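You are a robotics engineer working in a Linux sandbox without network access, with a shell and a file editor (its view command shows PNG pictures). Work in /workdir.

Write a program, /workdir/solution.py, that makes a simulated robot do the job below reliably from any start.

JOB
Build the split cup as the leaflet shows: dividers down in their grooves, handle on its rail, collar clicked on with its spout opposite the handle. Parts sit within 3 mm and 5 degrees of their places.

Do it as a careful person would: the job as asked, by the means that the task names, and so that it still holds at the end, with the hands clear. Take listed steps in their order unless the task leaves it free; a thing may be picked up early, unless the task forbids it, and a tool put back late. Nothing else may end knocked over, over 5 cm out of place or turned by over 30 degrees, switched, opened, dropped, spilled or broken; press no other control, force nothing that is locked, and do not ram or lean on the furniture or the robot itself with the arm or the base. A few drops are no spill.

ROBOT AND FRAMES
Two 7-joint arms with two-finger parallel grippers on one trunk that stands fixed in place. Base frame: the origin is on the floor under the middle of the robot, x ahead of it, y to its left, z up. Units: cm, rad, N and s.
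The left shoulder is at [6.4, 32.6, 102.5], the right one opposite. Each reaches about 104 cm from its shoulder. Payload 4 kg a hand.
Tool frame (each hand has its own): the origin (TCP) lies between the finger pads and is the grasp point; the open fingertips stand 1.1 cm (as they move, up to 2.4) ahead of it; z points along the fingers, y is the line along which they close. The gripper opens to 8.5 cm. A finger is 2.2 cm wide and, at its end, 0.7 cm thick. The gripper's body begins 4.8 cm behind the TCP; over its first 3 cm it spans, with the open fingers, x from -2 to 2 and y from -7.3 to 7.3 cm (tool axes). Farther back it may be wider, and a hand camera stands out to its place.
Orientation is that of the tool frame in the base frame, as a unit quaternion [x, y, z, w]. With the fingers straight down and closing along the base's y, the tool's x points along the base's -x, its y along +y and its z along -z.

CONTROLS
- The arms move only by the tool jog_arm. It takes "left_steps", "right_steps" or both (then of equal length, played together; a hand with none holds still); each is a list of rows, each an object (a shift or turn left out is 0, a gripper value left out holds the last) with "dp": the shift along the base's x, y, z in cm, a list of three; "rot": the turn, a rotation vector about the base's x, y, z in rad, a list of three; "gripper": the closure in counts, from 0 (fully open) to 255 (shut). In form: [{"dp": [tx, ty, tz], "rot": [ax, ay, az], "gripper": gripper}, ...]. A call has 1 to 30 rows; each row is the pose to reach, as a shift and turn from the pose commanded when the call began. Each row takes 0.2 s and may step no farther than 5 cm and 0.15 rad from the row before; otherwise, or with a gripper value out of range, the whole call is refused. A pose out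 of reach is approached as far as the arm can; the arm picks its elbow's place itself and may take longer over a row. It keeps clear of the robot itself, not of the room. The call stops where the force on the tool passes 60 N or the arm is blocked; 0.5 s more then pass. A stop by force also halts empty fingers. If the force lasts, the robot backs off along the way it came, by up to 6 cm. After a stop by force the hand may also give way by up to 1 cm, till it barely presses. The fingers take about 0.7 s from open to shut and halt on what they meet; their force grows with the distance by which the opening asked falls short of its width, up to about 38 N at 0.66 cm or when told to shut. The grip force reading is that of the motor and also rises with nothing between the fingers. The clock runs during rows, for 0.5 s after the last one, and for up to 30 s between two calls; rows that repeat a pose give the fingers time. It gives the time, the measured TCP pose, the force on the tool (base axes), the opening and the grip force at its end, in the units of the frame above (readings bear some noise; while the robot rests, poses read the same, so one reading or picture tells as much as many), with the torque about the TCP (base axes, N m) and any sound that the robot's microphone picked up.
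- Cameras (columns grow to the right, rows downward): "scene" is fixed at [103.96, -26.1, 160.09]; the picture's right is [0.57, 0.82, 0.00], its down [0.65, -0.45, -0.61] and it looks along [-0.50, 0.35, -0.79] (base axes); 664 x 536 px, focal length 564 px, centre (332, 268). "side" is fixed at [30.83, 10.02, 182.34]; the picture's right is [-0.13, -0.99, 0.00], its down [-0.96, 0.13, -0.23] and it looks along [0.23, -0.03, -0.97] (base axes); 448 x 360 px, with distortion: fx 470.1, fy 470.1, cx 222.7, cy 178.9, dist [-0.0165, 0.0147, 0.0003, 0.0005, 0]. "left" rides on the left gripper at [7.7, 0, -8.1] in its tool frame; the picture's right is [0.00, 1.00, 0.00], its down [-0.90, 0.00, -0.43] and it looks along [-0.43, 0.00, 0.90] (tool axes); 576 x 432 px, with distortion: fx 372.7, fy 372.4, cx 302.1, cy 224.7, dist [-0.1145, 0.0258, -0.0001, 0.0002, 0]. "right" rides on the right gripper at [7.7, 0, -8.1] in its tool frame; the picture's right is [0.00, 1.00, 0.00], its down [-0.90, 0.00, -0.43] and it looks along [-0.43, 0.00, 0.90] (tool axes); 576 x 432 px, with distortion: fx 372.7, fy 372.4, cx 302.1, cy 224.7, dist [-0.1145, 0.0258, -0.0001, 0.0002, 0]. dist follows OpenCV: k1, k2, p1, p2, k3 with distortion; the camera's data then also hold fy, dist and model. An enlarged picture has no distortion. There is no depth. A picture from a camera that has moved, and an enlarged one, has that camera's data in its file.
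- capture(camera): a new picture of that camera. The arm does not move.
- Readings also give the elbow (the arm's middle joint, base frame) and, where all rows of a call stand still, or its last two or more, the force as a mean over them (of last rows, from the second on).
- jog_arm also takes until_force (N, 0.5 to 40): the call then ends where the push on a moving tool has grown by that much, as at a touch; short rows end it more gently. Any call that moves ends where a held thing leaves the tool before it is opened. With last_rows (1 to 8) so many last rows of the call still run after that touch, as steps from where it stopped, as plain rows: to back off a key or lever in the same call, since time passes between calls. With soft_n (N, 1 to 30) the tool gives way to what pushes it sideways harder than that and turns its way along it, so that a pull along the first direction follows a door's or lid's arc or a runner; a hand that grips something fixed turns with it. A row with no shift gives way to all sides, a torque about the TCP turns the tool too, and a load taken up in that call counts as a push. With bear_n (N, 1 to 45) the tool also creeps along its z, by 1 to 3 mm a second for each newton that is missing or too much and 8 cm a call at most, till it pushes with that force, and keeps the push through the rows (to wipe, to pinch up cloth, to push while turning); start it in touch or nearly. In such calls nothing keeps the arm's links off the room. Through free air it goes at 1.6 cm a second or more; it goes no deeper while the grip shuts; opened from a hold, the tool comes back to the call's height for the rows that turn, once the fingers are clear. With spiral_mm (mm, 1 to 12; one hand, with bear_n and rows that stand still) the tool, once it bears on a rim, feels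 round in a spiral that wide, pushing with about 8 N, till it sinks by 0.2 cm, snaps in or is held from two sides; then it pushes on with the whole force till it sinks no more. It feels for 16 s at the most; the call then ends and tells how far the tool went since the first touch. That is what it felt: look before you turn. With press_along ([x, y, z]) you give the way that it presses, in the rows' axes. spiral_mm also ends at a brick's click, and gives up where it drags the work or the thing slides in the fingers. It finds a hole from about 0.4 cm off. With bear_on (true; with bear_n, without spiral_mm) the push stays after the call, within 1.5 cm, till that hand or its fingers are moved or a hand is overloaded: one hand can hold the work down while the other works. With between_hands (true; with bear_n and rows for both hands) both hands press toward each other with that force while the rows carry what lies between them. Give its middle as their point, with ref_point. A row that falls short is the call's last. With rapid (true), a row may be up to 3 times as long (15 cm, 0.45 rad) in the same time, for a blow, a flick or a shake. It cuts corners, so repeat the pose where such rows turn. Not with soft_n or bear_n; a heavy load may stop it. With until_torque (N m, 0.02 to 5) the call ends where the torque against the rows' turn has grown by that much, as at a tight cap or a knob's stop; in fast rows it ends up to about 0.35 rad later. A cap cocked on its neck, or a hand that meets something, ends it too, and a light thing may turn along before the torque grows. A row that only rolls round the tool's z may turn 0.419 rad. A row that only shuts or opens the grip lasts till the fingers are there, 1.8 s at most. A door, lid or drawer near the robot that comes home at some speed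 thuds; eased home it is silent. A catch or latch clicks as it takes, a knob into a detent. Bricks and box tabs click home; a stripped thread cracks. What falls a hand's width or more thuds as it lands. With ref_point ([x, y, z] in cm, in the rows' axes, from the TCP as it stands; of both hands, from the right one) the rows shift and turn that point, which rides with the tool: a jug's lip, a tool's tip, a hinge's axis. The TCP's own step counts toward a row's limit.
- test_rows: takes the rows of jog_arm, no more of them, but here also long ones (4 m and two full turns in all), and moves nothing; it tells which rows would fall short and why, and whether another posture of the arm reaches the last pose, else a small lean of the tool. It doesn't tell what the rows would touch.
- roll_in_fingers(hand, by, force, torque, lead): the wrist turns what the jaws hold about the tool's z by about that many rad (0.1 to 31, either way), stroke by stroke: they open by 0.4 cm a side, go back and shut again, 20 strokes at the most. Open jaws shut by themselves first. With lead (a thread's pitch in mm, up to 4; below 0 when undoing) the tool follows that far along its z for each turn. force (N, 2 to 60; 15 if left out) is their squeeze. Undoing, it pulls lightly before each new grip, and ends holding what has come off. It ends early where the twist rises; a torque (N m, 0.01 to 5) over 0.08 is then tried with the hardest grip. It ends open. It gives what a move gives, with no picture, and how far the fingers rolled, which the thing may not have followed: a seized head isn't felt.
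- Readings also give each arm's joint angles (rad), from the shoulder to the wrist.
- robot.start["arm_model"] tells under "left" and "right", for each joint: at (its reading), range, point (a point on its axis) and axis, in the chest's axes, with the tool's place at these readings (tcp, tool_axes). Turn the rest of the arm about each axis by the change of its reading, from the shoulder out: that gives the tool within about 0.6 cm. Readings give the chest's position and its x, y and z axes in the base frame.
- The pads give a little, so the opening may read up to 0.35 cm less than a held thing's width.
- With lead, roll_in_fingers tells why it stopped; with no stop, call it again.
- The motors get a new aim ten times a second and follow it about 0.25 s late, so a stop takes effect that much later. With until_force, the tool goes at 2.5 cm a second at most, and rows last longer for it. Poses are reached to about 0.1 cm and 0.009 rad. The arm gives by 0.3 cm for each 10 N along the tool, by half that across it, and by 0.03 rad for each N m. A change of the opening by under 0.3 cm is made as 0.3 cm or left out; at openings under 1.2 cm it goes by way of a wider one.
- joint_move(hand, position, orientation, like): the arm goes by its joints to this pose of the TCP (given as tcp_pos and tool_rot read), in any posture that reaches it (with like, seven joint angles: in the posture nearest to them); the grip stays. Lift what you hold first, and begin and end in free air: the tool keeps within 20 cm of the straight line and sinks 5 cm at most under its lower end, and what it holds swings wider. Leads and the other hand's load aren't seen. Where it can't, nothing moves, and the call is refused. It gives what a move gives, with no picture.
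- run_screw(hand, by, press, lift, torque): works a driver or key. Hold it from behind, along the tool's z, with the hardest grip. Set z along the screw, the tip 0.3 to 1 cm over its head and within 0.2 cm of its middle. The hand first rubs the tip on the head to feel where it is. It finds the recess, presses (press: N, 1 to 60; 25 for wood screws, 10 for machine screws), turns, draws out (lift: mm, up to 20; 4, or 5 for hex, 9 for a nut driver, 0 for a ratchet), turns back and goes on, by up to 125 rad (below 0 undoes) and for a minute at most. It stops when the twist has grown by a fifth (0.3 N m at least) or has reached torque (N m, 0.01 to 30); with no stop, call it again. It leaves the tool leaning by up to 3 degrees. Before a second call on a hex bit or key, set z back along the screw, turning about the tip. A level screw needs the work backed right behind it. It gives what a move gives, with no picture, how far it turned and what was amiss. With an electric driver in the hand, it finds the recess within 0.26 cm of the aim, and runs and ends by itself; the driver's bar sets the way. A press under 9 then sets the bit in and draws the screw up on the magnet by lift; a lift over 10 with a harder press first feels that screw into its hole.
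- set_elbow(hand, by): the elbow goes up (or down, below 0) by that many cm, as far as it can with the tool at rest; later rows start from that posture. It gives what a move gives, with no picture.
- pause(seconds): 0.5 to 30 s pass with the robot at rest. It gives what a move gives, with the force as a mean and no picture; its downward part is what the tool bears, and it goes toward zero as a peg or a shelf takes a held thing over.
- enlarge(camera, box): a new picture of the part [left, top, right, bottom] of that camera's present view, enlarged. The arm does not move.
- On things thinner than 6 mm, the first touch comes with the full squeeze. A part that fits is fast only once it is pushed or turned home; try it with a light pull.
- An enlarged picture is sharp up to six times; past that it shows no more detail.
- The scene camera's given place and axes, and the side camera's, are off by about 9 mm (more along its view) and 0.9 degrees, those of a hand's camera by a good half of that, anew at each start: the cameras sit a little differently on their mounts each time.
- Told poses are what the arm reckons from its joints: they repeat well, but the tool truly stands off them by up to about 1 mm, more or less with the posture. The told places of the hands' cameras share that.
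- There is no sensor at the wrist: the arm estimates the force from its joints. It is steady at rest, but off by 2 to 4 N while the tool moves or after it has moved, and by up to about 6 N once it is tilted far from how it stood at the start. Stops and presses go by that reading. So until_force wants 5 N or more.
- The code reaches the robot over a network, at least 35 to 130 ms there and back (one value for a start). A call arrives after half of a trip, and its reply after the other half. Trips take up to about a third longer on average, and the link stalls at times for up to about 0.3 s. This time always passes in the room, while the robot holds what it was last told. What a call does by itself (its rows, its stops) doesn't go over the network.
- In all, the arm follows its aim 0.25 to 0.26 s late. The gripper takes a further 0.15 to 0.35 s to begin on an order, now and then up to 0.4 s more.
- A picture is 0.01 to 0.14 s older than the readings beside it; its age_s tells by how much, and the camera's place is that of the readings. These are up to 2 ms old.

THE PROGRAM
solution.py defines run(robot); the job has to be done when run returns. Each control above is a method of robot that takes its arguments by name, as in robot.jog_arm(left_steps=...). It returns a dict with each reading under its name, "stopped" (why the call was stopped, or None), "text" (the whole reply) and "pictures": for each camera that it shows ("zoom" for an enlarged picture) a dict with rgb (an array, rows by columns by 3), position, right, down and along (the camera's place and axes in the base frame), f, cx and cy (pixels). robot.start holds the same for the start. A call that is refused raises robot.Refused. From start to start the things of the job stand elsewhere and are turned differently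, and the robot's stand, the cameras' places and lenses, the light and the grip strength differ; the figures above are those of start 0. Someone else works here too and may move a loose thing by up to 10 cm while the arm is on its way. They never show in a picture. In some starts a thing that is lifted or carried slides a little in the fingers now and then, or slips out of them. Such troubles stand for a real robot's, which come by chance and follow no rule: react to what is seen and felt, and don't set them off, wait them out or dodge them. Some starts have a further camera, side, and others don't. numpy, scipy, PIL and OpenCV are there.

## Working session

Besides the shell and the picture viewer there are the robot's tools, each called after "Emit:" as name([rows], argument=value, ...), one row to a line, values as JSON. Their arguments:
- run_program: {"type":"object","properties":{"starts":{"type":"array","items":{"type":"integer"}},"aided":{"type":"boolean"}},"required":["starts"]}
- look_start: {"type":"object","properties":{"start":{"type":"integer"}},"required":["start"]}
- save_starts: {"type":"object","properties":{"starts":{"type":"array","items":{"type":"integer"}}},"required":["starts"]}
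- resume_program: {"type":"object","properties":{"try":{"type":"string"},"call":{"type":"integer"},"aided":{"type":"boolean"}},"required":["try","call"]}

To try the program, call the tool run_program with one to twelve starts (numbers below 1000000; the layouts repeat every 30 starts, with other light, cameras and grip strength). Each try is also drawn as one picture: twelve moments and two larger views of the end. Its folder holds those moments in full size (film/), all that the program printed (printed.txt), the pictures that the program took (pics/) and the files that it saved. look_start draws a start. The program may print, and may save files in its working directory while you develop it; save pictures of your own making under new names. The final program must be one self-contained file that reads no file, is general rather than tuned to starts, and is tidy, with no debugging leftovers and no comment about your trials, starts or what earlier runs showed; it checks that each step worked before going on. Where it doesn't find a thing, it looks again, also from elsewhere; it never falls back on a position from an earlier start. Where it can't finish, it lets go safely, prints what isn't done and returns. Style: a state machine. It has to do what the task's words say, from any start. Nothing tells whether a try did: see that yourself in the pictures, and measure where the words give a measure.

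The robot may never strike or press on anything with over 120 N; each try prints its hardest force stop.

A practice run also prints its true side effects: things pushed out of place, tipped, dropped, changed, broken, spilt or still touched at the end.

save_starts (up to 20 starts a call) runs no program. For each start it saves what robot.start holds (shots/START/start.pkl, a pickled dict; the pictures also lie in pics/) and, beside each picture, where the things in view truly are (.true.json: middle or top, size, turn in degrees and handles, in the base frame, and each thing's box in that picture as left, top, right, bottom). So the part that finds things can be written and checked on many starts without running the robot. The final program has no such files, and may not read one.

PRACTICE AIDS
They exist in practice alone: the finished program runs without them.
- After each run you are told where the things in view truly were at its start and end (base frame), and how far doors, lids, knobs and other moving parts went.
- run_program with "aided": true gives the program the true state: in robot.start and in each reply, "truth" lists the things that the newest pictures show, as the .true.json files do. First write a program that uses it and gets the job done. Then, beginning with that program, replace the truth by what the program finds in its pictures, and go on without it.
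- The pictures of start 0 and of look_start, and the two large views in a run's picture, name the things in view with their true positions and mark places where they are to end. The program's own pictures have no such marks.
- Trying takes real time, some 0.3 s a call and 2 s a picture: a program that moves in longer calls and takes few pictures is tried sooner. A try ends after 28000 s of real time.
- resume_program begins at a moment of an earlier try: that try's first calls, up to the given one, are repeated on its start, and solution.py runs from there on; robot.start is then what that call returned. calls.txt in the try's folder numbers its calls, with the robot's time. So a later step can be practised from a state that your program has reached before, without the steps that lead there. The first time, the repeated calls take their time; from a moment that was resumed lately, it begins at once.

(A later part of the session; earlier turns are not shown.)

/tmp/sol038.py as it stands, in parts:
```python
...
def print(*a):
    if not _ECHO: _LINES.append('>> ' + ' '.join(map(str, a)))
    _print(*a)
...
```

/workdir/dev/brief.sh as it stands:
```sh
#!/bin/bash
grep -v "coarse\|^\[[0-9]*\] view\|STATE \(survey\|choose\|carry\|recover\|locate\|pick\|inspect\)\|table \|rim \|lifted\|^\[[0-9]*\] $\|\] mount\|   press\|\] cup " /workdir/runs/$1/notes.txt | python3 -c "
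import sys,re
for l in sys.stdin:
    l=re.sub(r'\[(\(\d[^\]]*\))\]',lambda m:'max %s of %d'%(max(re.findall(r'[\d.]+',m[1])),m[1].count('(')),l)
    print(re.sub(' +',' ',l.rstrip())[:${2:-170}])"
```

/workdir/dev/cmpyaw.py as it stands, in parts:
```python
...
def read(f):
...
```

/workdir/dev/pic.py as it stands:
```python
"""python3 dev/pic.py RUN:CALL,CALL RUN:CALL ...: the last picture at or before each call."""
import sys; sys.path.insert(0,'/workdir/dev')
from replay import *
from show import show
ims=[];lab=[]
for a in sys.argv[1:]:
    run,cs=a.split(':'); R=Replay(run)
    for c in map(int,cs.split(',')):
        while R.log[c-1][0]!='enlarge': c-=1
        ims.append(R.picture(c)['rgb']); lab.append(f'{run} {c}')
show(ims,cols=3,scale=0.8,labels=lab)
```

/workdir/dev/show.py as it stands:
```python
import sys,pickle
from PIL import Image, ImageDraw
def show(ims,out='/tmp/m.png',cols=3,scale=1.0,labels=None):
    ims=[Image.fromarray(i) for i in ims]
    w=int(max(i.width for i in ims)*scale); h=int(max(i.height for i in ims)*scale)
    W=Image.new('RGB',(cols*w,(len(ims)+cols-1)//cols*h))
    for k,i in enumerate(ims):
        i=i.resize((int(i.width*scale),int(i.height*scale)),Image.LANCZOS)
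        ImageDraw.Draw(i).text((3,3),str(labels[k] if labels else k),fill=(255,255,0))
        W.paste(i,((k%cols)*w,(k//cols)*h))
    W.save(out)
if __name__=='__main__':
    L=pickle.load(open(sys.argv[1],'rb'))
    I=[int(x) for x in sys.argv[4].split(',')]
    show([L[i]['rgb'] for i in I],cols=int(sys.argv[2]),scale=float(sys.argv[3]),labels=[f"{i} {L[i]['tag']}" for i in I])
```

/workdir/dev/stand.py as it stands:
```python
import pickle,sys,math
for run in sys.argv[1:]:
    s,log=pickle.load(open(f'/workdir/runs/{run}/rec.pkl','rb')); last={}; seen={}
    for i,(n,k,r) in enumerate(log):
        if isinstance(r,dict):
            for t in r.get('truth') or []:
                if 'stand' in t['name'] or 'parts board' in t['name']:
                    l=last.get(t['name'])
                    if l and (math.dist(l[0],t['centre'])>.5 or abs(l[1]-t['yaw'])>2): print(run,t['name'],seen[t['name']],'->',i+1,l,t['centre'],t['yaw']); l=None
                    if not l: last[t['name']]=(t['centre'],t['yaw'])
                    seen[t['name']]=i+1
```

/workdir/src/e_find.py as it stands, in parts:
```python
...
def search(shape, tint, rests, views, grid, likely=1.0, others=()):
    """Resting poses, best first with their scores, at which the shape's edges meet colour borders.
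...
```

```bash
cd /workdir; grep -c "STATE drag" runs/049_*/notes.txt; grep -h "dragged" runs/049_*/notes.txt; python3 dev/stand.py 049_start0 049_start2 049_start21 049_start29 2>&1 | tail -20; bash dev/brief.sh 049_start0 190 | grep -v "route None" | awk '/INJECTED/{p=1} p' | head -150
```

```text
runs/049_start0/notes.txt:0
runs/049_start1/notes.txt:0
runs/049_start14/notes.txt:0
runs/049_start2/notes.txt:0
runs/049_start21/notes.txt:0
runs/049_start24/notes.txt:0
runs/049_start29/notes.txt:0
runs/049_start4/notes.txt:0
049_start0 divider stand 251 -> 252 ([61.1, 36.6, 77.6], -90.0) [60.6, 36.7, 77.7] -91.0
049_start0 divider stand 252 -> 253 ([60.6, 36.7, 77.7], -91.0) [60.0, 36.2, 81.0] -89.0
049_start0 divider stand 254 -> 255 ([60.0, 36.2, 81.0], -89.0) [55.9, 36.3, 80.9] -89.0
049_start0 divider stand 255 -> 256 ([55.9, 36.3, 80.9], -89.0) [61.3, 19.2, 80.8] -89.0
049_start0 cup parts board 242 -> 256 ([59.7, -12.1, 76.4], -89.0) [59.6, -13.8, 76.4] -88.0
049_start0 divider stand 256 -> 257 ([61.3, 19.2, 80.8], -89.0) [63.8, 19.6, 84.1] -111.0
049_start0 divider stand 258 -> 259 ([63.8, 19.6, 84.1], -111.0) [59.0, 10.4, 83.8] -117.0
049_start0 cup parts board 258 -> 259 ([59.6, -13.8, 76.4], -88.0) [59.2, -16.0, 76.4] -84.0
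049_start0 divider stand 270 -> 271 ([59.0, 10.4, 83.8], -117.0) [63.8, 19.4, 83.9] -111.0
049_start0 divider stand 272 -> 273 ([63.8, 19.4, 83.9], -111.0) [62.0, 19.4, 80.3] -90.0
049_start0 divider stand 273 -> 274 ([62.0, 19.4, 80.3], -90.0) [61.3, 19.1, 80.4] -90.0
049_start0 divider stand 274 -> 275 ([61.3, 19.1, 80.4], -90.0) [55.6, 36.4, 80.0] -90.0
049_start0 divider stand 275 -> 276 ([55.6, 36.4, 80.0], -90.0) [59.6, 36.4, 80.0] -88.0
049_start0 divider stand 297 -> 298 ([59.6, 36.4, 80.0], -88.0) [59.5, 36.4, 79.5] -89.0
049_start0 divider stand 299 -> 300 ([59.5, 36.4, 79.5], -89.0) [59.5, 36.1, 77.6] -90.0
049_start0 divider stand 623 -> 624 ([59.5, 36.1, 77.6], -90.0) [60.4, 36.0, 77.6] -88.0
049_start0 divider stand 624 -> 625 ([60.4, 36.0, 77.6], -88.0) [60.7, 35.0, 77.6] -88.0
[197] INJECTED at [63.75 27.08 81.88] yaw 89.8 tilt 0.3
>> setback in align: the pink divider has slipped out of the fingers
[238] loose pink divider 0.13 [59.72 9.44 88.7 ] yaw 27.4 tilt 99.9 <off [ -4.06 -26.18 5.59] -62.6 true tilt 2>
[238] inspect 1.0 [58.2 6.86 75.95] yaw -115.7 tilt 0.0
[238] check pink divider 0.0 t [ 0. -0. 0.] r [ 0. -0. -0.] <off [ -5.27 -25.07 -0.55] -25.9 true tilt 2>
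[244] loose pink divider 0.94 [63.4 31.69 76.74] yaw 89.8 tilt 13.2 <off [ 0.01 0.09 -0.2 ] -0.2 true tilt 13>
[244] STATE approach pink divider t 335.3
[244] plan left 0.78 grasp t [ 0. 0. 10.7] r [180. 0. 0.] 0.22 goal [60.53 5.73 76.35] yaw 64.1 tilt 0.0 align
[249] before grasp 0.96 t [ 0. 0.1 -0. ] r [ 0.11 0.05 -0.13] <off [-0.08 0.1 -0.18] -0.3 true tilt 13>
[252] gripped 0.72 37.8 [3.4 0.4 2.7] t [-0.03 0.01 -0.16] r [-0.91 0.52 0.22]
[253] STATE align pink divider t 357.1
[254] route [[16.8, 31.7, 16.4], [12.6, 31.7, 16.4], [18.1, 14.6, 16.4], [18.1, 14.6, 22.1], [11.6, 5.7, 22.1]]
>> setback in align: the cup has been moved
[270] route [[11.6, 5.7, 22.1], [18.1, 14.6, 22.1], [18.1, 14.6, 16.4], [12.6, 31.7, 16.4], [16.8, 31.7, 16.4]]
[299] inspect 1.0 [57.36 0.4 75.99] yaw -115.9 tilt 0.0
[299] STATE align pink divider t 408.8
[304] ! test_rows ['left hand would fall short: row 4 (row 4: joint 4, 6 at its end (1 is at the shoulder); short by 1.3 cm and 0.0 rad; another posture of the arm reache']
[305] route [[16.8, 31.7, 16.4], [12.6, 31.7, 16.4], [12.5, 9.4, 16.4], [12.5, 9.4, 25.2], [10.3, -1.4, 25.2], [10.3, -1.4, 22.2]]
[317] held 0.81 moved t [-0.11 0.14 0.06] r [ 0.32 -0.15 -0.3 ] to seat t [-0.05 0.06 11.18] r [ 0.22 -0.11 -0.17] <off [-0.02 -0.04 -0.07] 0.2 true tilt 0> max 0.81 of 7
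[321] held 0.86 moved t [-0.05 0.03 0.01] r [ 0.05 0.89 -0.17] to seat t [-0.03 -0.02 8.57] r [ 0.01 0.77 -0.11] <off [ 0.01 -0.01 -0.07] -0.7 true tilt 0> max 0.86 of 3
[322] STATE insert pink divider t 447.9
[324] lower 6.8 (0, 0) t [ 0.03 -0.14 7.91] r [-0.25 -0.12 -0.11] [2.2 1.5 1.2] [-0.16 0.41 0.05]
[326] lower 6.8 (0, 0.13) t [ 0.04 -0.04 7.91] r [0.31 0.02 0.41] [ 1.9 -0.6 2.7] [-0.09 0.17 0.22]
[328] lower 6.8 (0, -0.13) t [0.05 0.11 7.91] r [-0.1 -0.06 -0.11] [2. 0. 2.9] [-0.11 0.16 0.17]
[330] lower 6.8 (0.11, 0) t [-0.12 -0.04 7.89] r [-0.26 0.14 -0.11] [2.3 0.6 0.2] [-0.07 0.35 0.13]
[332] lower 6.8 (-0.11, 0) t [ 0.01 -0.05 7.87] r [ 0.25 0.17 -0.11] [ 4. -0.7 1.6] [0.11 0.59 0.15]
[334] lower 6.8 (0, 0.25) t [ 0.07 -0.17 7.92] r [ 0.02 -0.36 0.41] [1.4 1.3 2.2] [-0.19 0.22 0.09]
[336] lower 6.8 (0, -0.25) t [-0.08 0.26 7.87] r [-0.01 0.15 -0. ] [2.7 0.7 2.1] [-0.24 0.42 0.08]
>> setback in insert: the pink divider did not enter
[341] route [[10.2, -1.2, 22.0], [10.2, -1.2, 25.0], [12.4, 9.5, 25.0], [12.4, 9.5, 16.3], [16.9, 31.7, 16.3]]
[366] inspect 1.0 [57.42 0.4 75.99] yaw -132.6 tilt 0.0
[366] STATE align pink divider t 506.9
[370] ! test_rows ['left hand would fall short: row 4 (row 4: joint 4, 6 at its end (1 is at the shoulder); short by 1.3 cm and 0.0 rad; another posture of the arm reache']
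[371] route [[16.9, 31.7, 16.3], [12.7, 31.7, 16.3], [12.5, 9.4, 16.3], [12.5, 9.4, 25.1], [10.4, -1.4, 25.1], [10.4, -1.4, 22.1]]
[382] held 0.73 moved t [ 0.02 0. -0.02] r [ 0.04 -0.69 0.19] to seat t [-0.04 -0.05 11.05] r [ 0.03 -0.54 -0.1 ] <off [0.07 0.03 0. ] -0.0 true tilt 0> max 0.73 of 14
[386] held 0.84 moved t [-0.07 0.04 0. ] r [-0.02 1.06 -0.29] to seat t [-0.1 -0. 8.5] r [-0.06 0.93 -0.38] <off [-0.04 0.04 -0.03] -0.3 true tilt 0> max 0.84 of 3
[387] STATE insert pink divider t 542.4
[389] lower 6.8 (0, 0) t [-0.07 -0.08 7.89] r [-0.12 0.2 -0.48] [ 1. -0.5 2.8] [-0.01 0.26 0.17]
[391] lower 6.8 (0, 0.13) t [-0.02 -0.15 7.94] r [-0.21 -0.01 -0.02] [ 2.2 -0.4 2. ] [-0.02 0.35 0.22]
[393] lower 6.8 (0, -0.13) t [0.01 0.19 7.88] r [ 0.35 0.13 -0.01] [2.4 1. 3. ] [-0.32 0.4 0.19]
[395] lower 6.8 (0.11, 0) t [-0.14 -0.03 7.89] r [-0.11 -0.05 -0.02] [2.1 0.2 2.1] [-0.03 0.23 0.11]
[397] lower 6.8 (-0.11, 0) t [0.08 0. 7.91] r [-0.11 -0.05 -0.02] [ 2.3 -1.4 1.3] [0.17 0.25 0.08]
[399] lower 6.8 (0, 0.25) t [-0.02 -0.23 7.88] r [-0.06 0.05 -0.02] [ 1.5 -0.6 1.7] [0.14 0.28 0.21]
[401] lower 6.8 (0, -0.25) t [-0.01 0.18 7.89] r [0.03 0.26 0.5 ] [ 2.3 -0.2 2.2] [-0.14 0.44 0. ]
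>> setback in insert: the pink divider did not enter
[407] route [[10.3, -1.3, 22.0], [10.3, -1.3, 25.0], [12.5, 9.5, 25.0], [12.5, 9.5, 16.3], [16.9, 31.7, 16.3]]
[411] route [[16.9, 31.7, 16.3]]
[412] set down t [0.14 0.66 2.52] r [ 0.04 -0.49 -0.18] 0.48
[454] loose pink divider 0.1 [52.43 -1.84 85.99] yaw 15.3 tilt 41.3 <off [-15.46 -30.11 12.18] -74.7 true tilt 109>
[454] inspect 1.0 [57.41 0.41 75.94] yaw -132.9 tilt 0.0
[454] check pink divider 0.01 t [-0.05 -0.04 -0. ] r [ 0. -0. 0.11] <off [-10.5 -32.51 3.84] -43.2 true tilt 109>
[460] loose pink divider 0.91 [64.87 31.25 79.36] yaw 89.8 tilt 108.6 <off [ 0.1 0.03 -0.13] -0.2 true tilt 109>
>> setback in locate: the pink divider cannot be taken as it lies
[501] loose pink divider 0.2 [63.71 5.68 87.51] yaw 15.6 tilt 98.8 <off [ -5.11 -30.67 8.9 ] -74.4 true tilt 109>
[501] inspect 1.0 [57.41 0.39 75.95] yaw -133.3 tilt 0.0
[501] check pink divider 0.0 t [-0.02 -0.02 0. ] r [ 0. -0. 0.05] <off [-10.5 -32.56 3.85] -43.2 true tilt 109>
[507] loose pink divider 0.66 [72.33 31.19 76.84] yaw -90.2 tilt 71.3 <off [-2.49 0. 0.74] -0.2 true tilt 109>
[510] loose pink divider 0.63 [72.28 31.17 76.87] yaw -90.2 tilt 71.4 <off [-2.54 0. 0.76] -0.2 true tilt 109>
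[514] loose pink divider 0.63 [72.27 31.16 76.9 ] yaw -90.2 tilt 71.3 <off [-2.55 -0.02 0.81] -0.2 true tilt 109>
>> setback in locate: the pink divider is not where it was
[554] loose pink divider 0.25 [63.22 10.05 88.02] yaw 11.0 tilt 96.8 <off [ -5.92 -26.37 9.59] -79.0 true tilt 109>
[554] inspect 1.0 [57.41 0.41 75.96] yaw -133.3 tilt 0.0
[554] check pink divider 0.0 t [-0.02 -0.02 0. ] r [ 0. -0. 0.05] <off [-10.5 -32.54 3.86] -43.3 true tilt 109>
[561] loose pink divider 0.36 [66.83 28.15 78.8 ] yaw 0.2 tilt 31.6 <off [-1.39 -5.34 5.51] -89.8 true tilt 109>
[564] loose pink divider 0.52 [64.74 31.86 77.71] yaw 89.4 tilt 81.4 <off [ 0.05 -0.49 0.71] -0.6 true tilt 109>
[568] loose pink divider 0.42 [70.26 27.96 78.08] yaw -7.8 tilt 23.6 <off [ 0.34 -5.36 5.14] 82.2 true tilt 109>
>> setback in locate: the pink divider is not where it was
[608] loose pink divider 0.18 [60.55 5.42 88.99] yaw -64.8 tilt 64.9 <off [-13.4 -28.2 13.44] 25.2 true tilt 109>
[608] inspect 1.0 [57.41 0.39 75.95] yaw -133.3 tilt 0.0
[608] check pink divider 0.0 t [-0.03 -0.03 -0. ] r [ 0. -0. 0.07] <off [-10.5 -32.55 3.85] -43.2 true tilt 109>
[614] loose pink divider 0.72 [72.27 31.17 76.87] yaw -90.2 tilt 71.2 <off [-2.54 -0.01 0.78] -0.2 true tilt 109>
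[614] STATE approach pink divider t 918.9
[614] plan right 3.35 grasp t [-0. 0. 10.68] r [127.28 127.28 0. ] 2.6 goal [59.3 -1.39 76.35] yaw -133.3 tilt 0.0 align
[622] before grasp 0.69 t [ 0.04 0.07 -0.04] r [ 0.12 -0. 0.08] <off [-2.48 -0.06 0.82] -0.2 true tilt 109>
[625] gripped 0.0 30.3 [-3.4 3. -1.1] t [ 0.1 0.03 -0.06] r [ 0.12 -0.1 0.03]
>> setback in pick: the fingers did not close on the pink divider
[670] loose pink divider 0.27 [65.33 6.2 86.52] yaw 15.7 tilt 98.7 <off [ -4.07 -29.84 7.81] -79.3 true tilt 110>
[670] inspect 1.0 [57.42 0.39 75.94] yaw -133.3 tilt 0.0
[670] check pink divider 0.01 t [-0.04 -0.03 -0. ] r [ 0. -0. 0.09] <off [-11.09 -32.23 3.75] -48.2 true tilt 110>
[676] loose pink divider 0.4 [65.47 30.52 80.07] yaw 91.1 tilt 105.9 <off [ 0.16 -0.1 0.72] -3.9 true tilt 110>
[679] loose pink divider 0.41 [65.43 30.42 79.44] yaw 95.1 tilt 81.4 <off [ 0.26 -0.75 2.34] 0.1 true tilt 110>
[683] loose pink divider 0.46 [66. 30.16 81.22] yaw 82.8 tilt 110.5 <off [ 0.54 -0.33 1.46] -12.2 true tilt 110>
>> setback in locate: the pink divider is not where it was
[724] loose pink divider 0.18 [63.08 9.56 88.06] yaw 16.3 tilt 99.1 <off [ -6.29 -26.47 9.33] -78.7 true tilt 110>
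[724] inspect 1.0 [57.42 0.4 75.95] yaw -133.3 tilt 0.0
[724] check pink divider 0.0 t [-0.01 -0.01 -0. ] r [ 0. -0. 0.02] <off [-11.09 -32.27 3.75] -48.3 true tilt 110>
[730] loose pink divider 0.66 [72.85 31.21 76.99] yaw -85.5 tilt 69.9 <off [-2.51 -0.12 0.91] -0.5 true tilt 110>
[733] loose pink divider 0.68 [72.81 31.12 76.98] yaw -85.6 tilt 69.6 <off [-2.55 -0.17 0.92] -0.6 true tilt 110>
[737] loose pink divider 0.67 [72.78 31.11 76.94] yaw -85.8 tilt 69.5 <off [-2.57 -0.17 0.9 ] -0.8 true tilt 110>
>> setback in locate: the pink divider is not where it was
[776] loose pink divider 0.23 [59.53 9.26 90. ] yaw 18.7 tilt 99.9 <off [ -9.67 -26.72 11.19] -76.3 true tilt 110>
[776] inspect 1.0 [57.43 0.39 75.96] yaw -133.3 tilt 0.0
[776] check pink divider 0.01 t [-0.04 -0.03 -0. ] r [ 0. -0. 0.09] <off [-11.08 -32.24 3.76] -48.2 true tilt 110>
[782] loose pink divider 0.91 [66.42 32.35 79.59] yaw 88.9 tilt 108.3 <off [ 0.04 0.08 -0.08] -0.1 true tilt 108>
[782] STATE approach pink divider t 1190.9
[782] plan left 32.63 grasp t [0. 2.14 2.64] r [ 46.72 -46.72 80.93] 6.2 goal [55.19 13.25 76.12] yaw 135.0 tilt 90.0 set_down
[786] before grasp 0.93 t [-0.08 -0.03 0. ] r [-0.07 0.12 0.2 ] <off [ 0.04 0.01 -0.1 ] -0.0 true tilt 108>
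[789] pinch t [ 0.09 -0.07 0.6 ] r [-0.13 0.26 0.13] 7.16 [-0.7 -0.5 4.4]
[790] gripped 6.2 37.6 [ 1.2 -2.5 6.5] t [0.22 0.16 0.4 ] r [-0.15 0.01 0.24]
[791] STATE set_down pink divider t 1235.5
[792] route [[20.8, 32.2, 9.2], [19.3, 24.4, 9.2], [19.3, 24.4, 7.2], [12.7, 15.3, 7.2], [8.5, 15.3, 7.2]]
[798] set down t [0.03 0.11 0.09] r [-0.1 -0.13 0.07] 6.2
[809] loose pink divider 1.0 [55.35 13.21 75.99] yaw 135.1 tilt 90.1 <off [-0.01 0.07 -0.12] 0.1 true tilt 90>
[809] STATE approach pink divider t 1261.6
[809] plan right 4.84 grasp t [0. 1.99 3.2 ] r [ 61.86 -61.86 73.72] 6.2 goal [58.94 14.88 78.89] yaw 180.0 tilt 45.0 hand_over
[818] before grasp 1.0 t [-0.01 0.05 -0.04] r [0.04 0.08 0.08] <off [-0.04 0.04 -0.07] 0.2 true tilt 90>
[821] pinch t [0.01 0.09 0.24] r [-0.09 -0.06 -0.02] 7.12 [-0.4 1.7 0.3]
[822] gripped 6.2 37.5 [0.5 1.6 5. ] t [ 0.07 0.04 -0.02] r [-0.14 0.05 -0.03]
[823] ! jog_arm ['stopped in row 6 (right hand): the held thing left the tool; the commanded pose is now the measured one']
>> setback in pick: the pink divider has slipped out of the fingers
[863] loose pink divider 0.16 [53.82 6.7 84.39] yaw -39.5 tilt 23.1 <off [ -5.82 -12.05 13.16] 5.5 true tilt 90>
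[863] inspect 1.0 [57.43 0.41 75.94] yaw -133.3 tilt 0.0
[863] check pink divider 0.01 t [-0.03 -0.03 -0. ] r [ 0. -0. 0.08] <off [ 0.42 -18.13 5.55] -88.2 true tilt 90>
[870] loose pink divider 1.0 [55.13 13.14 76.01] yaw 134.9 tilt 90.1 <off [-0.02 0.08 -0.09] -0.1 true tilt 90>
[870] STATE approach pink divider t 1353.6
[870] plan right 4.91 grasp t [0. 1.99 4.9 ] r [ 61.86 -61.86 73.72] 6.2 goal [58.94 14.88 78.89] yaw 180.0 tilt 45.0 hand_over
[879] before grasp 1.0 t [-0.03 0.04 -0.05] r [-0. 0.09 0.06] <off [-0.04 0.04 -0.05] 0.0 true tilt 90>
[882] pinch t [ 0.04 -0.06 0.27] r [-0.07 -0.09 0.03] 7.12 [-1.4 1.1 1.4]
[883] gripped 6.2 37.5 [-0.4 0.8 4.5] t [ 0.09 0.06 -0.02] r [-0.16 0.12 0.02]
[884] STATE hand_over pink divider t 1376.0
[885] route [[9.7, 16.7, 7.0], [10.1, 17.0, 7.8]]
[887] held 0.94 moved t [-0.01 -0.01 -0.05] r [-0.67 0.07 -0.29] to seat False <off [ 0.04 0.07 -0.06] 0.1 true tilt 45> max 0.94 of 3
[887] STATE approach pink divider t 1378.6
[887] plan left 0.98 grasp t [-0.21 0. 10.68] r [ 0. 170. 0.] 0.22 goal [59.32 -1.38 76.35] yaw 46.7 tilt 0.0 align
[891] before grasp 0.94 t [0. 0.07 0.01] r [0.35 0.01 0.08] <off [-0.06 0.05 -0.02] 0.2 true tilt 45>
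[894] gripped 0.23 31.6 [ 1.9 -0.7 1.7] t [-0.1 -0.05 -0.05] r [-0.15 -0.53 -0.13]
[896] STATE align pink divider t 1392.4
[901] route [[10.2, 22.2, 10.5], [10.2, 22.2, 26.0], [10.2, -1.5, 26.0], [10.2, -1.5, 22.1]]
[910] held 0.99 moved t [ 0.82 -0.01 -0.79] r [ 0.06 -4.91 -0.05] to seat t [ 0.97 0.16 10.29] r [ 0.55 -5.38 -0.01] <off [ 0.04 0.06 -0.09] -0.4 true tilt 5> max 0.99 of 3
[914] held 1.0 moved t [-0.08 0. -0. ] r [-0.05 0.24 0.04] to seat t [0.12 0.2 8.55] r [ 0.34 -0.56 -0.2 ] <off [ 0.01 -0.01 -0.07] -0.5 true tilt 1> max 1.0 of 3
[917] held 1.0 moved t [ 0.05 0.01 -0.01] r [ 0.04 -0.18 -0.1 ] to seat t [0.1 0.19 8.58] r [ 0.32 -0.58 -0.26] <off [ 0. -0.02 -0.05] -0.5 true tilt 1> max 1.0 of 3
[920] held 1.0 moved t [-0. 0. 0.01] r [-0.03 -0.02 -0.01] to seat t [0.1 0.19 8.58] r [ 0.29 -0.59 -0.25] <off [-0. -0.02 -0.05] -0.6 true tilt 1> max 1.0 of 3
[923] held 1.0 moved t [-0. 0. 0.] r [0.02 0.01 0.01] to seat t [0.1 0.19 8.58] r [ 0.31 -0.59 -0.24] <off [-0.01 -0.02 -0.05] -0.5 true tilt 1> max 1.0 of 3
>> setback in align: the pink divider does not come to rest over its seat
[929] route [[10.3, -1.4, 22.0], [18.7, 5.8, 22.0], [18.7, 5.8, 16.3], [18.7, 5.8, 16.3], [14.2, 22.8, 16.3], [10.0, 22.8, 16.3]]
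[954] inspect 1.0 [57.43 0.36 75.98] yaw -133.3 tilt 0.0
[954] STATE align pink divider t 1463.8
[958] route [[10.0, 22.8, 16.3], [14.2, 22.8, 16.3], [18.7, 5.7, 16.3], [18.7, 5.7, 16.3], [18.7, 5.7, 23.0], [10.4, -1.4, 23.0]]
[969] held 1.0 moved t [ 0.07 0. -1.11] r [ 0.03 -0.36 0.13] to seat t [ 0.14 0.12 10.04] r [ 0.41 -0.74 0.29] <off [-0.02 0.06 -0.01] -0.0 true tilt 1> max 1.0 of 3
[973] held 1.0 moved t [ 0.02 -0. 0.02] r [-0.04 0.07 -0.09] to seat t [0.14 0.2 8.51] r [ 0.36 -0.15 -0.18] <off [-0.04 0.04 -0.01] -0.5 true tilt 0> max 1.0 of 3
[976] held 1.0 moved t [-0.01 0.01 -0.03] r [0.03 0.02 0.09] to seat t [0.02 0.16 8.57] r [ 0.24 -0.2 -0.23] <off [ 0. 0.03 -0.07] -0.5 true tilt 0> max 1.0 of 3
[977] STATE insert pink divider t 1500.0
[979] lower 6.8 (0, 0) t [0.07 0.08 6.78] r [ 0.24 -0.2 -0.23] [ 0.1 -0.9 0.6] [-0.14 -0.02 0.34]
[980] lower -0.3 (0, 0) t [ 0.08 0.06 -0. ] r [ 0.18 -0.04 -0.12] [ 0.9 -0.3 5.7] [-0.34 0.16 0.45]
[982] STATE check pink divider t 1511.0
[984] check pink divider 0.99 t [-0.11 -0. -0. ] r [-0. -0. 0.01] <off [-0. 0.03 0.02] -0.7 true tilt 0>
[995] loose pink divider 0.93 [65.47 30.57 79.68] yaw 94.4 tilt 110.1 <off [ 0.03 0.07 -0.04] -0.6 true tilt 110>
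[995] STATE approach pink divider t 1522.0
[995] plan left 31.77 grasp t [0. 2.14 2.64] r [ 46.72 -46.72 80.93] 6.2 goal [55.19 13.25 76.12] yaw 135.0 tilt 90.0 set_down
[999] before grasp 1.0 t [-0.04 0. -0.04] r [-0.01 0.01 -0.01] <off [-0. 0.03 -0.02] -0.6 true tilt 110>
```

```bash
cd /workdir && grep -n "^\[2[2-5][0-9]\]" runs/049_start0/notes.txt | grep -v "route None" | cut -c1-190; python3 - <<'E'
import re,glob,collections
D=collections.defaultdict(list)
for f in sorted(glob.glob('/workdir/runs/0[2-9]*/notes.txt')):
    w=None;name=None
    L=open(f).read().splitlines()
    for i,l in enumerate(L):
        m=re.search(r'STATE (?:approach|pick) (.*) t ',l)
        if m: name=m[1].split()[-1]
        m=re.search(r'plan \w+ .*\] ([\d.]+) goal',l)
        if m: w=float(m[1])
        m=re.search(r'\] gripped ([\d.-]+)',l)
        if m and w is not None:
            fail=any('did not close' in x for x in L[i:i+4])
            D[name,round(w,1)].append((round(float(m[1])-w,2),f.split('/')[3],fail))
for k in sorted(D):
    v=sorted(x for x in D[k] if not x[2])
    if v: print(k,len(v),[x[:2] for x in v[:2]],'...',[x[:2] for x in v[-4:]], 'fails',[x[0] for x in D[k] if x[2]][:8])
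E
```

```text
162:[226] rim 0.3931100070476532 [58.    6.8  84.51]
163:[226] coarse pink divider 0.62 [63.09 31.53 77.52] yaw 89.1 tilt 19.8 0.52 <off [0.28 0.   0.41] -0.9 true tilt 13>
164:[226] coarse pink divider 0.44 [71.5  32.91 79.71] yaw -140.0 tilt 90.0 0.5 <off [ 1.64 -1.3  -2.49] -50.0 true tilt 2>
165:[226] coarse handle 0.59 [ 55.38 -15.06  76.86] yaw -80.1 tilt 0.0 0.96 <off [-0.04  0.06 -0.04] -0.1 true tilt 0>
166:[226] coarse collar 0.71 [ 67.88 -20.26  76.71] yaw 155.0 tilt 8.7 0.72 <off [-0.   -0.03 -0.04] 0.0 true tilt 9>
167:[226] table 76.01009340391707 edge 48.938191659775875 foot 71.55449324885733
168:[226] STATE inspect pink divider t 297.5
174:[238] loose pink divider 0.13 [59.72  9.44 88.7 ] yaw 27.4 tilt 99.9 <off [ -4.06 -26.18   5.59] -62.6 true tilt 2>
175:[238] inspect 1.0 [58.2   6.86 75.95] yaw -115.7 tilt 0.0
176:[238] mount left t [-0.07 -0.17  0.94] r [-0.31  0.01 -0.29] - [58.19  6.87 75.95] yaw -115.9 tilt 0.0 <off [-0.06  0.05  0.  ] 0.1 true tilt 0>
177:[238] check pink divider 0.0 t [ 0. -0.  0.] r [ 0. -0. -0.] <off [ -5.27 -25.07  -0.55] -25.9 true tilt 2>
178:[238] coarse pink divider 0.62 [63.09 31.53 77.52] yaw 89.1 tilt 19.8 0.52 <off [0.28 0.   0.41] -0.9 true tilt 13>
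179:[238] coarse pink divider 0.44 [71.5  32.91 79.71] yaw -140.0 tilt 90.0 0.5 <off [ 1.64 -1.3  -2.49] -50.0 true tilt 2>
180:[238] coarse handle 0.59 [ 55.38 -15.06  76.86] yaw -80.1 tilt 0.0 0.96 <off [-0.04  0.06 -0.04] -0.1 true tilt 0>
181:[238] coarse collar 0.71 [ 67.88 -20.26  76.71] yaw 155.0 tilt 8.7 0.72 <off [-0.   -0.03 -0.04] 0.0 true tilt 9>
182:[238] table 76.01009340391707 edge 48.938191659775875 foot 71.55449324885733
183:[238] STATE choose pink divider t 311.6
184:[238] STATE locate pink divider t 311.6
187:[244] loose pink divider 0.94 [63.4  31.69 76.74] yaw 89.8 tilt 13.2 <off [ 0.01  0.09 -0.2 ] -0.2 true tilt 13>
188:[244] STATE approach pink divider t 335.3
189:[244] plan left 0.78 grasp t [ 0.   0.  10.7] r [180.   0.   0.] 0.22 goal [60.53  5.73 76.35] yaw 64.1 tilt 0.0 align
191:[249] before grasp 0.96 t [ 0.   0.1 -0. ] r [ 0.11  0.05 -0.13] <off [-0.08  0.1  -0.18] -0.3 true tilt 13>
192:[250] STATE pick pink divider t 346.6
193:[252] gripped 0.72 37.8 [3.4 0.4 2.7] t [-0.03  0.01 -0.16] r [-0.91  0.52  0.22]
194:[253] lifted 0.68 [ 1.5  0.  -0.5]
195:[253] STATE align pink divider t 357.1
196:[254] route [[16.8, 31.7, 16.4], [12.6, 31.7, 16.4], [18.1, 14.6, 16.4], [18.1, 14.6, 22.1], [11.6, 5.7, 22.1]]
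('collar', 0.9) 51 [(-0.07, '042_start48'), (-0.07, '042_start70')] ... [(-0.02, '049_start21'), (-0.02, '049_start24'), (-0.02, '049_start29'), (-0.01, '047_start8')] fails []
('cup', 0.4) 57 [(-0.02, '048_start25'), (-0.01, '042_start70')] ... [(0.08, '049_start21'), (0.09, '042_start29'), (0.09, '048_start29'), (0.09, '049_start29')] fails []
('divider', 0.2) 203 [(0.0, '042_start57'), (0.0, '042_start57')] ... [(0.03, '048_start3'), (0.03, '048_start3'), (0.1, '048_start22'), (0.5, '049_start0')] fails [0.82]
('divider', 2.6) 63 [(-0.02, '043_start12'), (-0.02, '043_start12')] ... [(0.0, '049_start2'), (0.01, '047_start20'), (0.01, '048_start20'), (0.15, '048_start28')] fails [-2.6, -2.6]
('divider', 6.0) 1 [(0.04, '048_start22')] ... [(0.04, '048_start22')] fails []
('divider', 6.2) 31 [(-0.06, '043_start14'), (-0.06, '043_start14')] ... [(0.02, '047_start14'), (0.02, '049_start14'), (0.04, '049_start24'), (0.05, '043_start14')] fails [-1.58, -1.29, -1.36, -1.31, -1.29, -1.68, -1.32, -1.32]
('divider', 7.5) 1 [(-0.39, '043_start8')] ... [(-0.39, '043_start8')] fails []
('divider', 7.9) 5 [(-0.02, '043_start2'), (-0.02, '048_start25')] ... [(-0.02, '048_start25'), (-0.02, '048_start29'), (-0.01, '047_start8'), (-0.01, '048_start20')] fails [-1.39, -1.37, -1.34]
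('divider', 8.0) 17 [(-0.01, '043_start3'), (-0.01, '047_start8')] ... [(0.0, '049_start21'), (0.0, '049_start4'), (0.01, '048_start20'), (0.01, '048_start25')] fails []
('handle', 0.9) 1 [(0.06, '042_start67')] ... [(0.06, '042_start67')] fails []
('handle', 1.6) 54 [(-0.02, '043_start3'), (-0.02, '047_start8')] ... [(0.01, '048_start23'), (0.01, '048_start25'), (0.01, '049_start1'), (0.01, '049_start2')] fails []
('handle', 2.1) 1 [(0.0, '047_start17')] ... [(0.0, '047_start17')] fails []
('handle', 4.2) 7 [(0.04, '042_start55'), (0.05, '042_start67')] ... [(0.05, '043_start12'), (0.05, '047_start12'), (0.07, '048_start25'), (0.08, '047_start19')] fails []
```

```bash
cd /workdir && python3 dev/pic.py 049_start0:241,244,249,460 ; bash dev/brief.sh 049_start2 190 | grep -v "route None\|check pink\|inspect " | awk '/INJECTED/{p=1} p' | head -60
```

```text
[192] INJECTED at [67.4 38.25 81.95] yaw -87.0 tilt 0.3
>> setback in align: the pink divider has slipped out of the fingers
[235] loose pink divider 0.2 [67.74 12.9 85.53] yaw 79.7 tilt 80.5 <off [ -2.23 -18.04 4.21] -13.3 true tilt 0>
[241] loose pink divider 0.66 [70.84 36.12 76.73] yaw -87.6 tilt 0.1 <off [ 0.03 0.02 -0.17] -0.6 true tilt 0>
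[244] loose pink divider 0.38 [70.59 36.07 76.83] yaw 95.1 tilt 0.8 <off [-0.14 -0.01 -0.07] 2.1 true tilt 0>
[248] loose pink divider 0.62 [70.43 36.27 76.84] yaw 94.0 tilt 2.7 <off [-0.16 0.03 -0.06] 1.0 true tilt 0>
>> setback in locate: the pink divider is not where it was
[289] loose pink divider 0.18 [67.76 12.55 86.99] yaw 64.3 tilt 88.2 <off [ -2.21 -18.32 4.96] -28.7 true tilt 0>
[298] loose pink divider 0.96 [66.82 40.57 78.09] yaw 115.5 tilt 90.1 <off [ 0. 0.05 -0.22] -0.5 true tilt 90>
>> setback in locate: the pink divider cannot be taken as it lies
[337] loose pink divider 0.2 [67.93 14.49 84.51] yaw 80.6 tilt 53.6 <off [ -2.16 -17.41 5.46] -12.4 true tilt 0>
[343] loose pink divider 0.66 [70.84 36.12 76.72] yaw 92.4 tilt 0.1 <off [ 0.03 0.02 -0.18] -0.6 true tilt 0>
[346] loose pink divider 0.39 [70.58 36.07 76.83] yaw -84.7 tilt 0.9 <off [-0.14 -0.01 -0.07] 2.3 true tilt 0>
[350] loose pink divider 0.63 [70.44 36.27 76.84] yaw 93.9 tilt 2.6 <off [-0.15 0.04 -0.07] 0.9 true tilt 0>
>> setback in locate: the pink divider is not where it was
[390] loose pink divider 0.15 [68. 20.96 81.04] yaw 59.4 tilt 23.6 <off [ -2.44 -13.05 3.7 ] -33.6 true tilt 0>
[399] loose pink divider 0.97 [66.83 40.57 78.1 ] yaw 115.5 tilt 90.1 <off [ 0.01 0.06 -0.21] -0.5 true tilt 90>
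>> setback in locate: the pink divider cannot be taken as it lies
[437] loose pink divider 0.08 [57.59 24.15 90.23] yaw 25.4 tilt 87.6 <off [-10.48 -16.49 8.26] -67.6 true tilt 0>
[443] loose pink divider 0.73 [66.79 40.61 78.16] yaw 115.5 tilt 90.4 <off [-0.03 0.1 -0.17] -0.5 true tilt 90>
[443] STATE approach pink divider t 772.0
[443] plan left 33.24 grasp t [-2.43 1.56 3.95] r [ -10.68 -122.05 122.05] 7.9 goal [60.61 2. 77.06] yaw 90.0 tilt 90.0 set_down
[448] before grasp 0.61 t [ 0.07 -0.09 0. ] r [-0.1 -0.01 -0.31] <off [-0.07 0.19 -0.21] -0.5 true tilt 90>
>> setback in pick: the fingers did not close on the pink divider
[493] loose pink divider 0.16 [63.32 14.93 87.27] yaw 145.9 tilt 87.0 <off [ -5.16 -16.52 5.34] 52.9 true tilt 2>
[499] loose pink divider 0.95 [66.76 40.75 78.16] yaw 114.6 tilt 90.3 <off [-0.03 0.06 -0.17] -0.4 true tilt 90>
[499] STATE approach pink divider t 856.2
[499] plan left 35.64 grasp t [-0. 2.55 9.1 ] r [ 61.86 61.86 -73.72] 2.6 goal [61.16 -4.75 77.06] yaw 135.0 tilt 90.0 set_down
[504] before grasp 0.97 t [ 0.04 0.01 -0.01] r [-0.02 0.04 -0.04] <off [-0.05 0.09 -0.14] -0.4 true tilt 90>
[507] pinch t [-0.11 0.02 0.71] r [-0.09 0.25 -0.28] 3.48 [ 1. -0.3 3.4]
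[508] gripped 2.6 32.7 [ 1.1 -0.5 3.4] t [-0.12 -0. 0.7 ] r [-0.09 0.25 -0.28]
[509] STATE set_down pink divider t 876.6
[510] route [[20.5, 44.0, 8.9], [20.5, 44.0, 16.0], [12.9, 1.9, 16.0], [12.9, 1.9, 8.1]]
[516] set down t [-0.08 0.42 0.02] r [-0.11 0.18 0.05] 2.6
[528] loose pink divider 0.99 [61.45 -4.9 76.99] yaw 135.3 tilt 89.9 <off [ 0.17 -0.03 0. ] 0.3 true tilt 90>
[528] STATE approach pink divider t 916.9
[528] plan right 3.99 grasp t [0. 1.99 3.2 ] r [ 61.86 -61.86 73.72] 6.2 goal [64.28 -3.05 79.93] yaw 155.0 tilt 45.0 hand_over
[532] before grasp 1.0 t [ 0.05 0.02 -0.06] r [-0.05 -0.02 -0.2 ] <off [ 0.1 -0.03 0.03] 0.3 true tilt 90>
[535] pinch t [0.1 0.06 0.36] r [-0.44 0.3 -0.13] 7.2 [ 0.1 -1.3 5.8]
[536] gripped 6.19 32.7 [ 3. -0.6 9.2] t [0.37 0.06 0.12] r [-0.84 0.64 -0.06]
[537] STATE hand_over pink divider t 934.9
[538] route [[8.8, -2.5, 7.4], [9.9, -2.0, 7.8]]
[540] held 1.0 moved t [-0.08 -0.02 0.27] r [-0.51 -0.34 -0.83] to seat False <off [0.09 0. 0.05] 0.3 true tilt 45> max 1.0 of 3
[540] STATE approach pink divider t 937.1
[540] plan left 1.09 grasp t [ 0.21 0. 10.68] r [ -0. -170. -0.] 0.22 goal [66.58 16.65 76.28] yaw 63.3 tilt 0.0 align
[544] before grasp 0.99 t [-0.04 -0.02 0.02] r [0.2 0.01 0.01] <off [ 0.13 0.02 -0.06] 0.3 true tilt 45>
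[547] gripped 0.23 27.2 [ 0.5 -0.3 -1.6] t [-0. 0.05 -0.06] r [ 0.28 -0.04 0.14]
[549] STATE align pink divider t 951.6
[555] route [[12.5, 4.0, 11.7], [12.5, 4.0, 13.7], [11.8, 16.8, 24.0], [11.8, 16.8, 22.0]]
[563] held 0.99 moved t [ 0.18 -0.04 -0.12] r [-0.39 -0.31 -0.53] to seat t [ 0.14 -0.04 10.99] r [-0.3 -0.12 -0.68] <off [ 0.04 0.08 -0.1 ] -0.2 true tilt 0> max 0.99 of 3
[567] held 0.94 moved t [-0.01 -0.02 0.02] r [-0.06 -0.03 -0.09] to seat t [ 0.07 -0.07 8.59] r [-0.32 -0.15 -0.25] <off [ 0.02 -0.03 -0.07] -0.7 true tilt 0> max 0.94 of 3
[568] STATE insert pink divider t 976.4
[570] lower 6.8 (0, 0) t [ 0.04 -0.08 6.86] r [-0.32 -0.15 -0.25] [-0.4 0.3 1.5] [-0.02 -0.21 0.34]
[571] lower -0.3 (0, 0) t [ 0.02 -0.11 0.03] r [-0.32 -0.15 -0.25] [-0.2 -0.6 4.6] [0.23 0.19 0.24]
[584] loose pink divider 0.85 [70.76 36.18 76.72] yaw 93.0 tilt 2.4 <off [-0.02 0.09 -0.19] 0.0 true tilt 2>
[584] STATE approach pink divider t 997.3
[584] plan left 0.61 grasp t [-0. 0. 10.7] r [ 0. 180. 0.] 0.22 goal [61.61 19.06 76.36] yaw 65.1 tilt 0.0 align
[588] before grasp 0.98 t [-0.05 0.07 0.05] r [-0.11 -0.06 -0.15] <off [-0.09 0.04 -0.14] -0.1 true tilt 2>
[591] gripped 0.23 27.2 [-1.1 0. 1.2] t [ 0.05 0.01 -0.05] r [ 0. 0.12 -0.23]
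[592] STATE align pink divider t 1009.0
```

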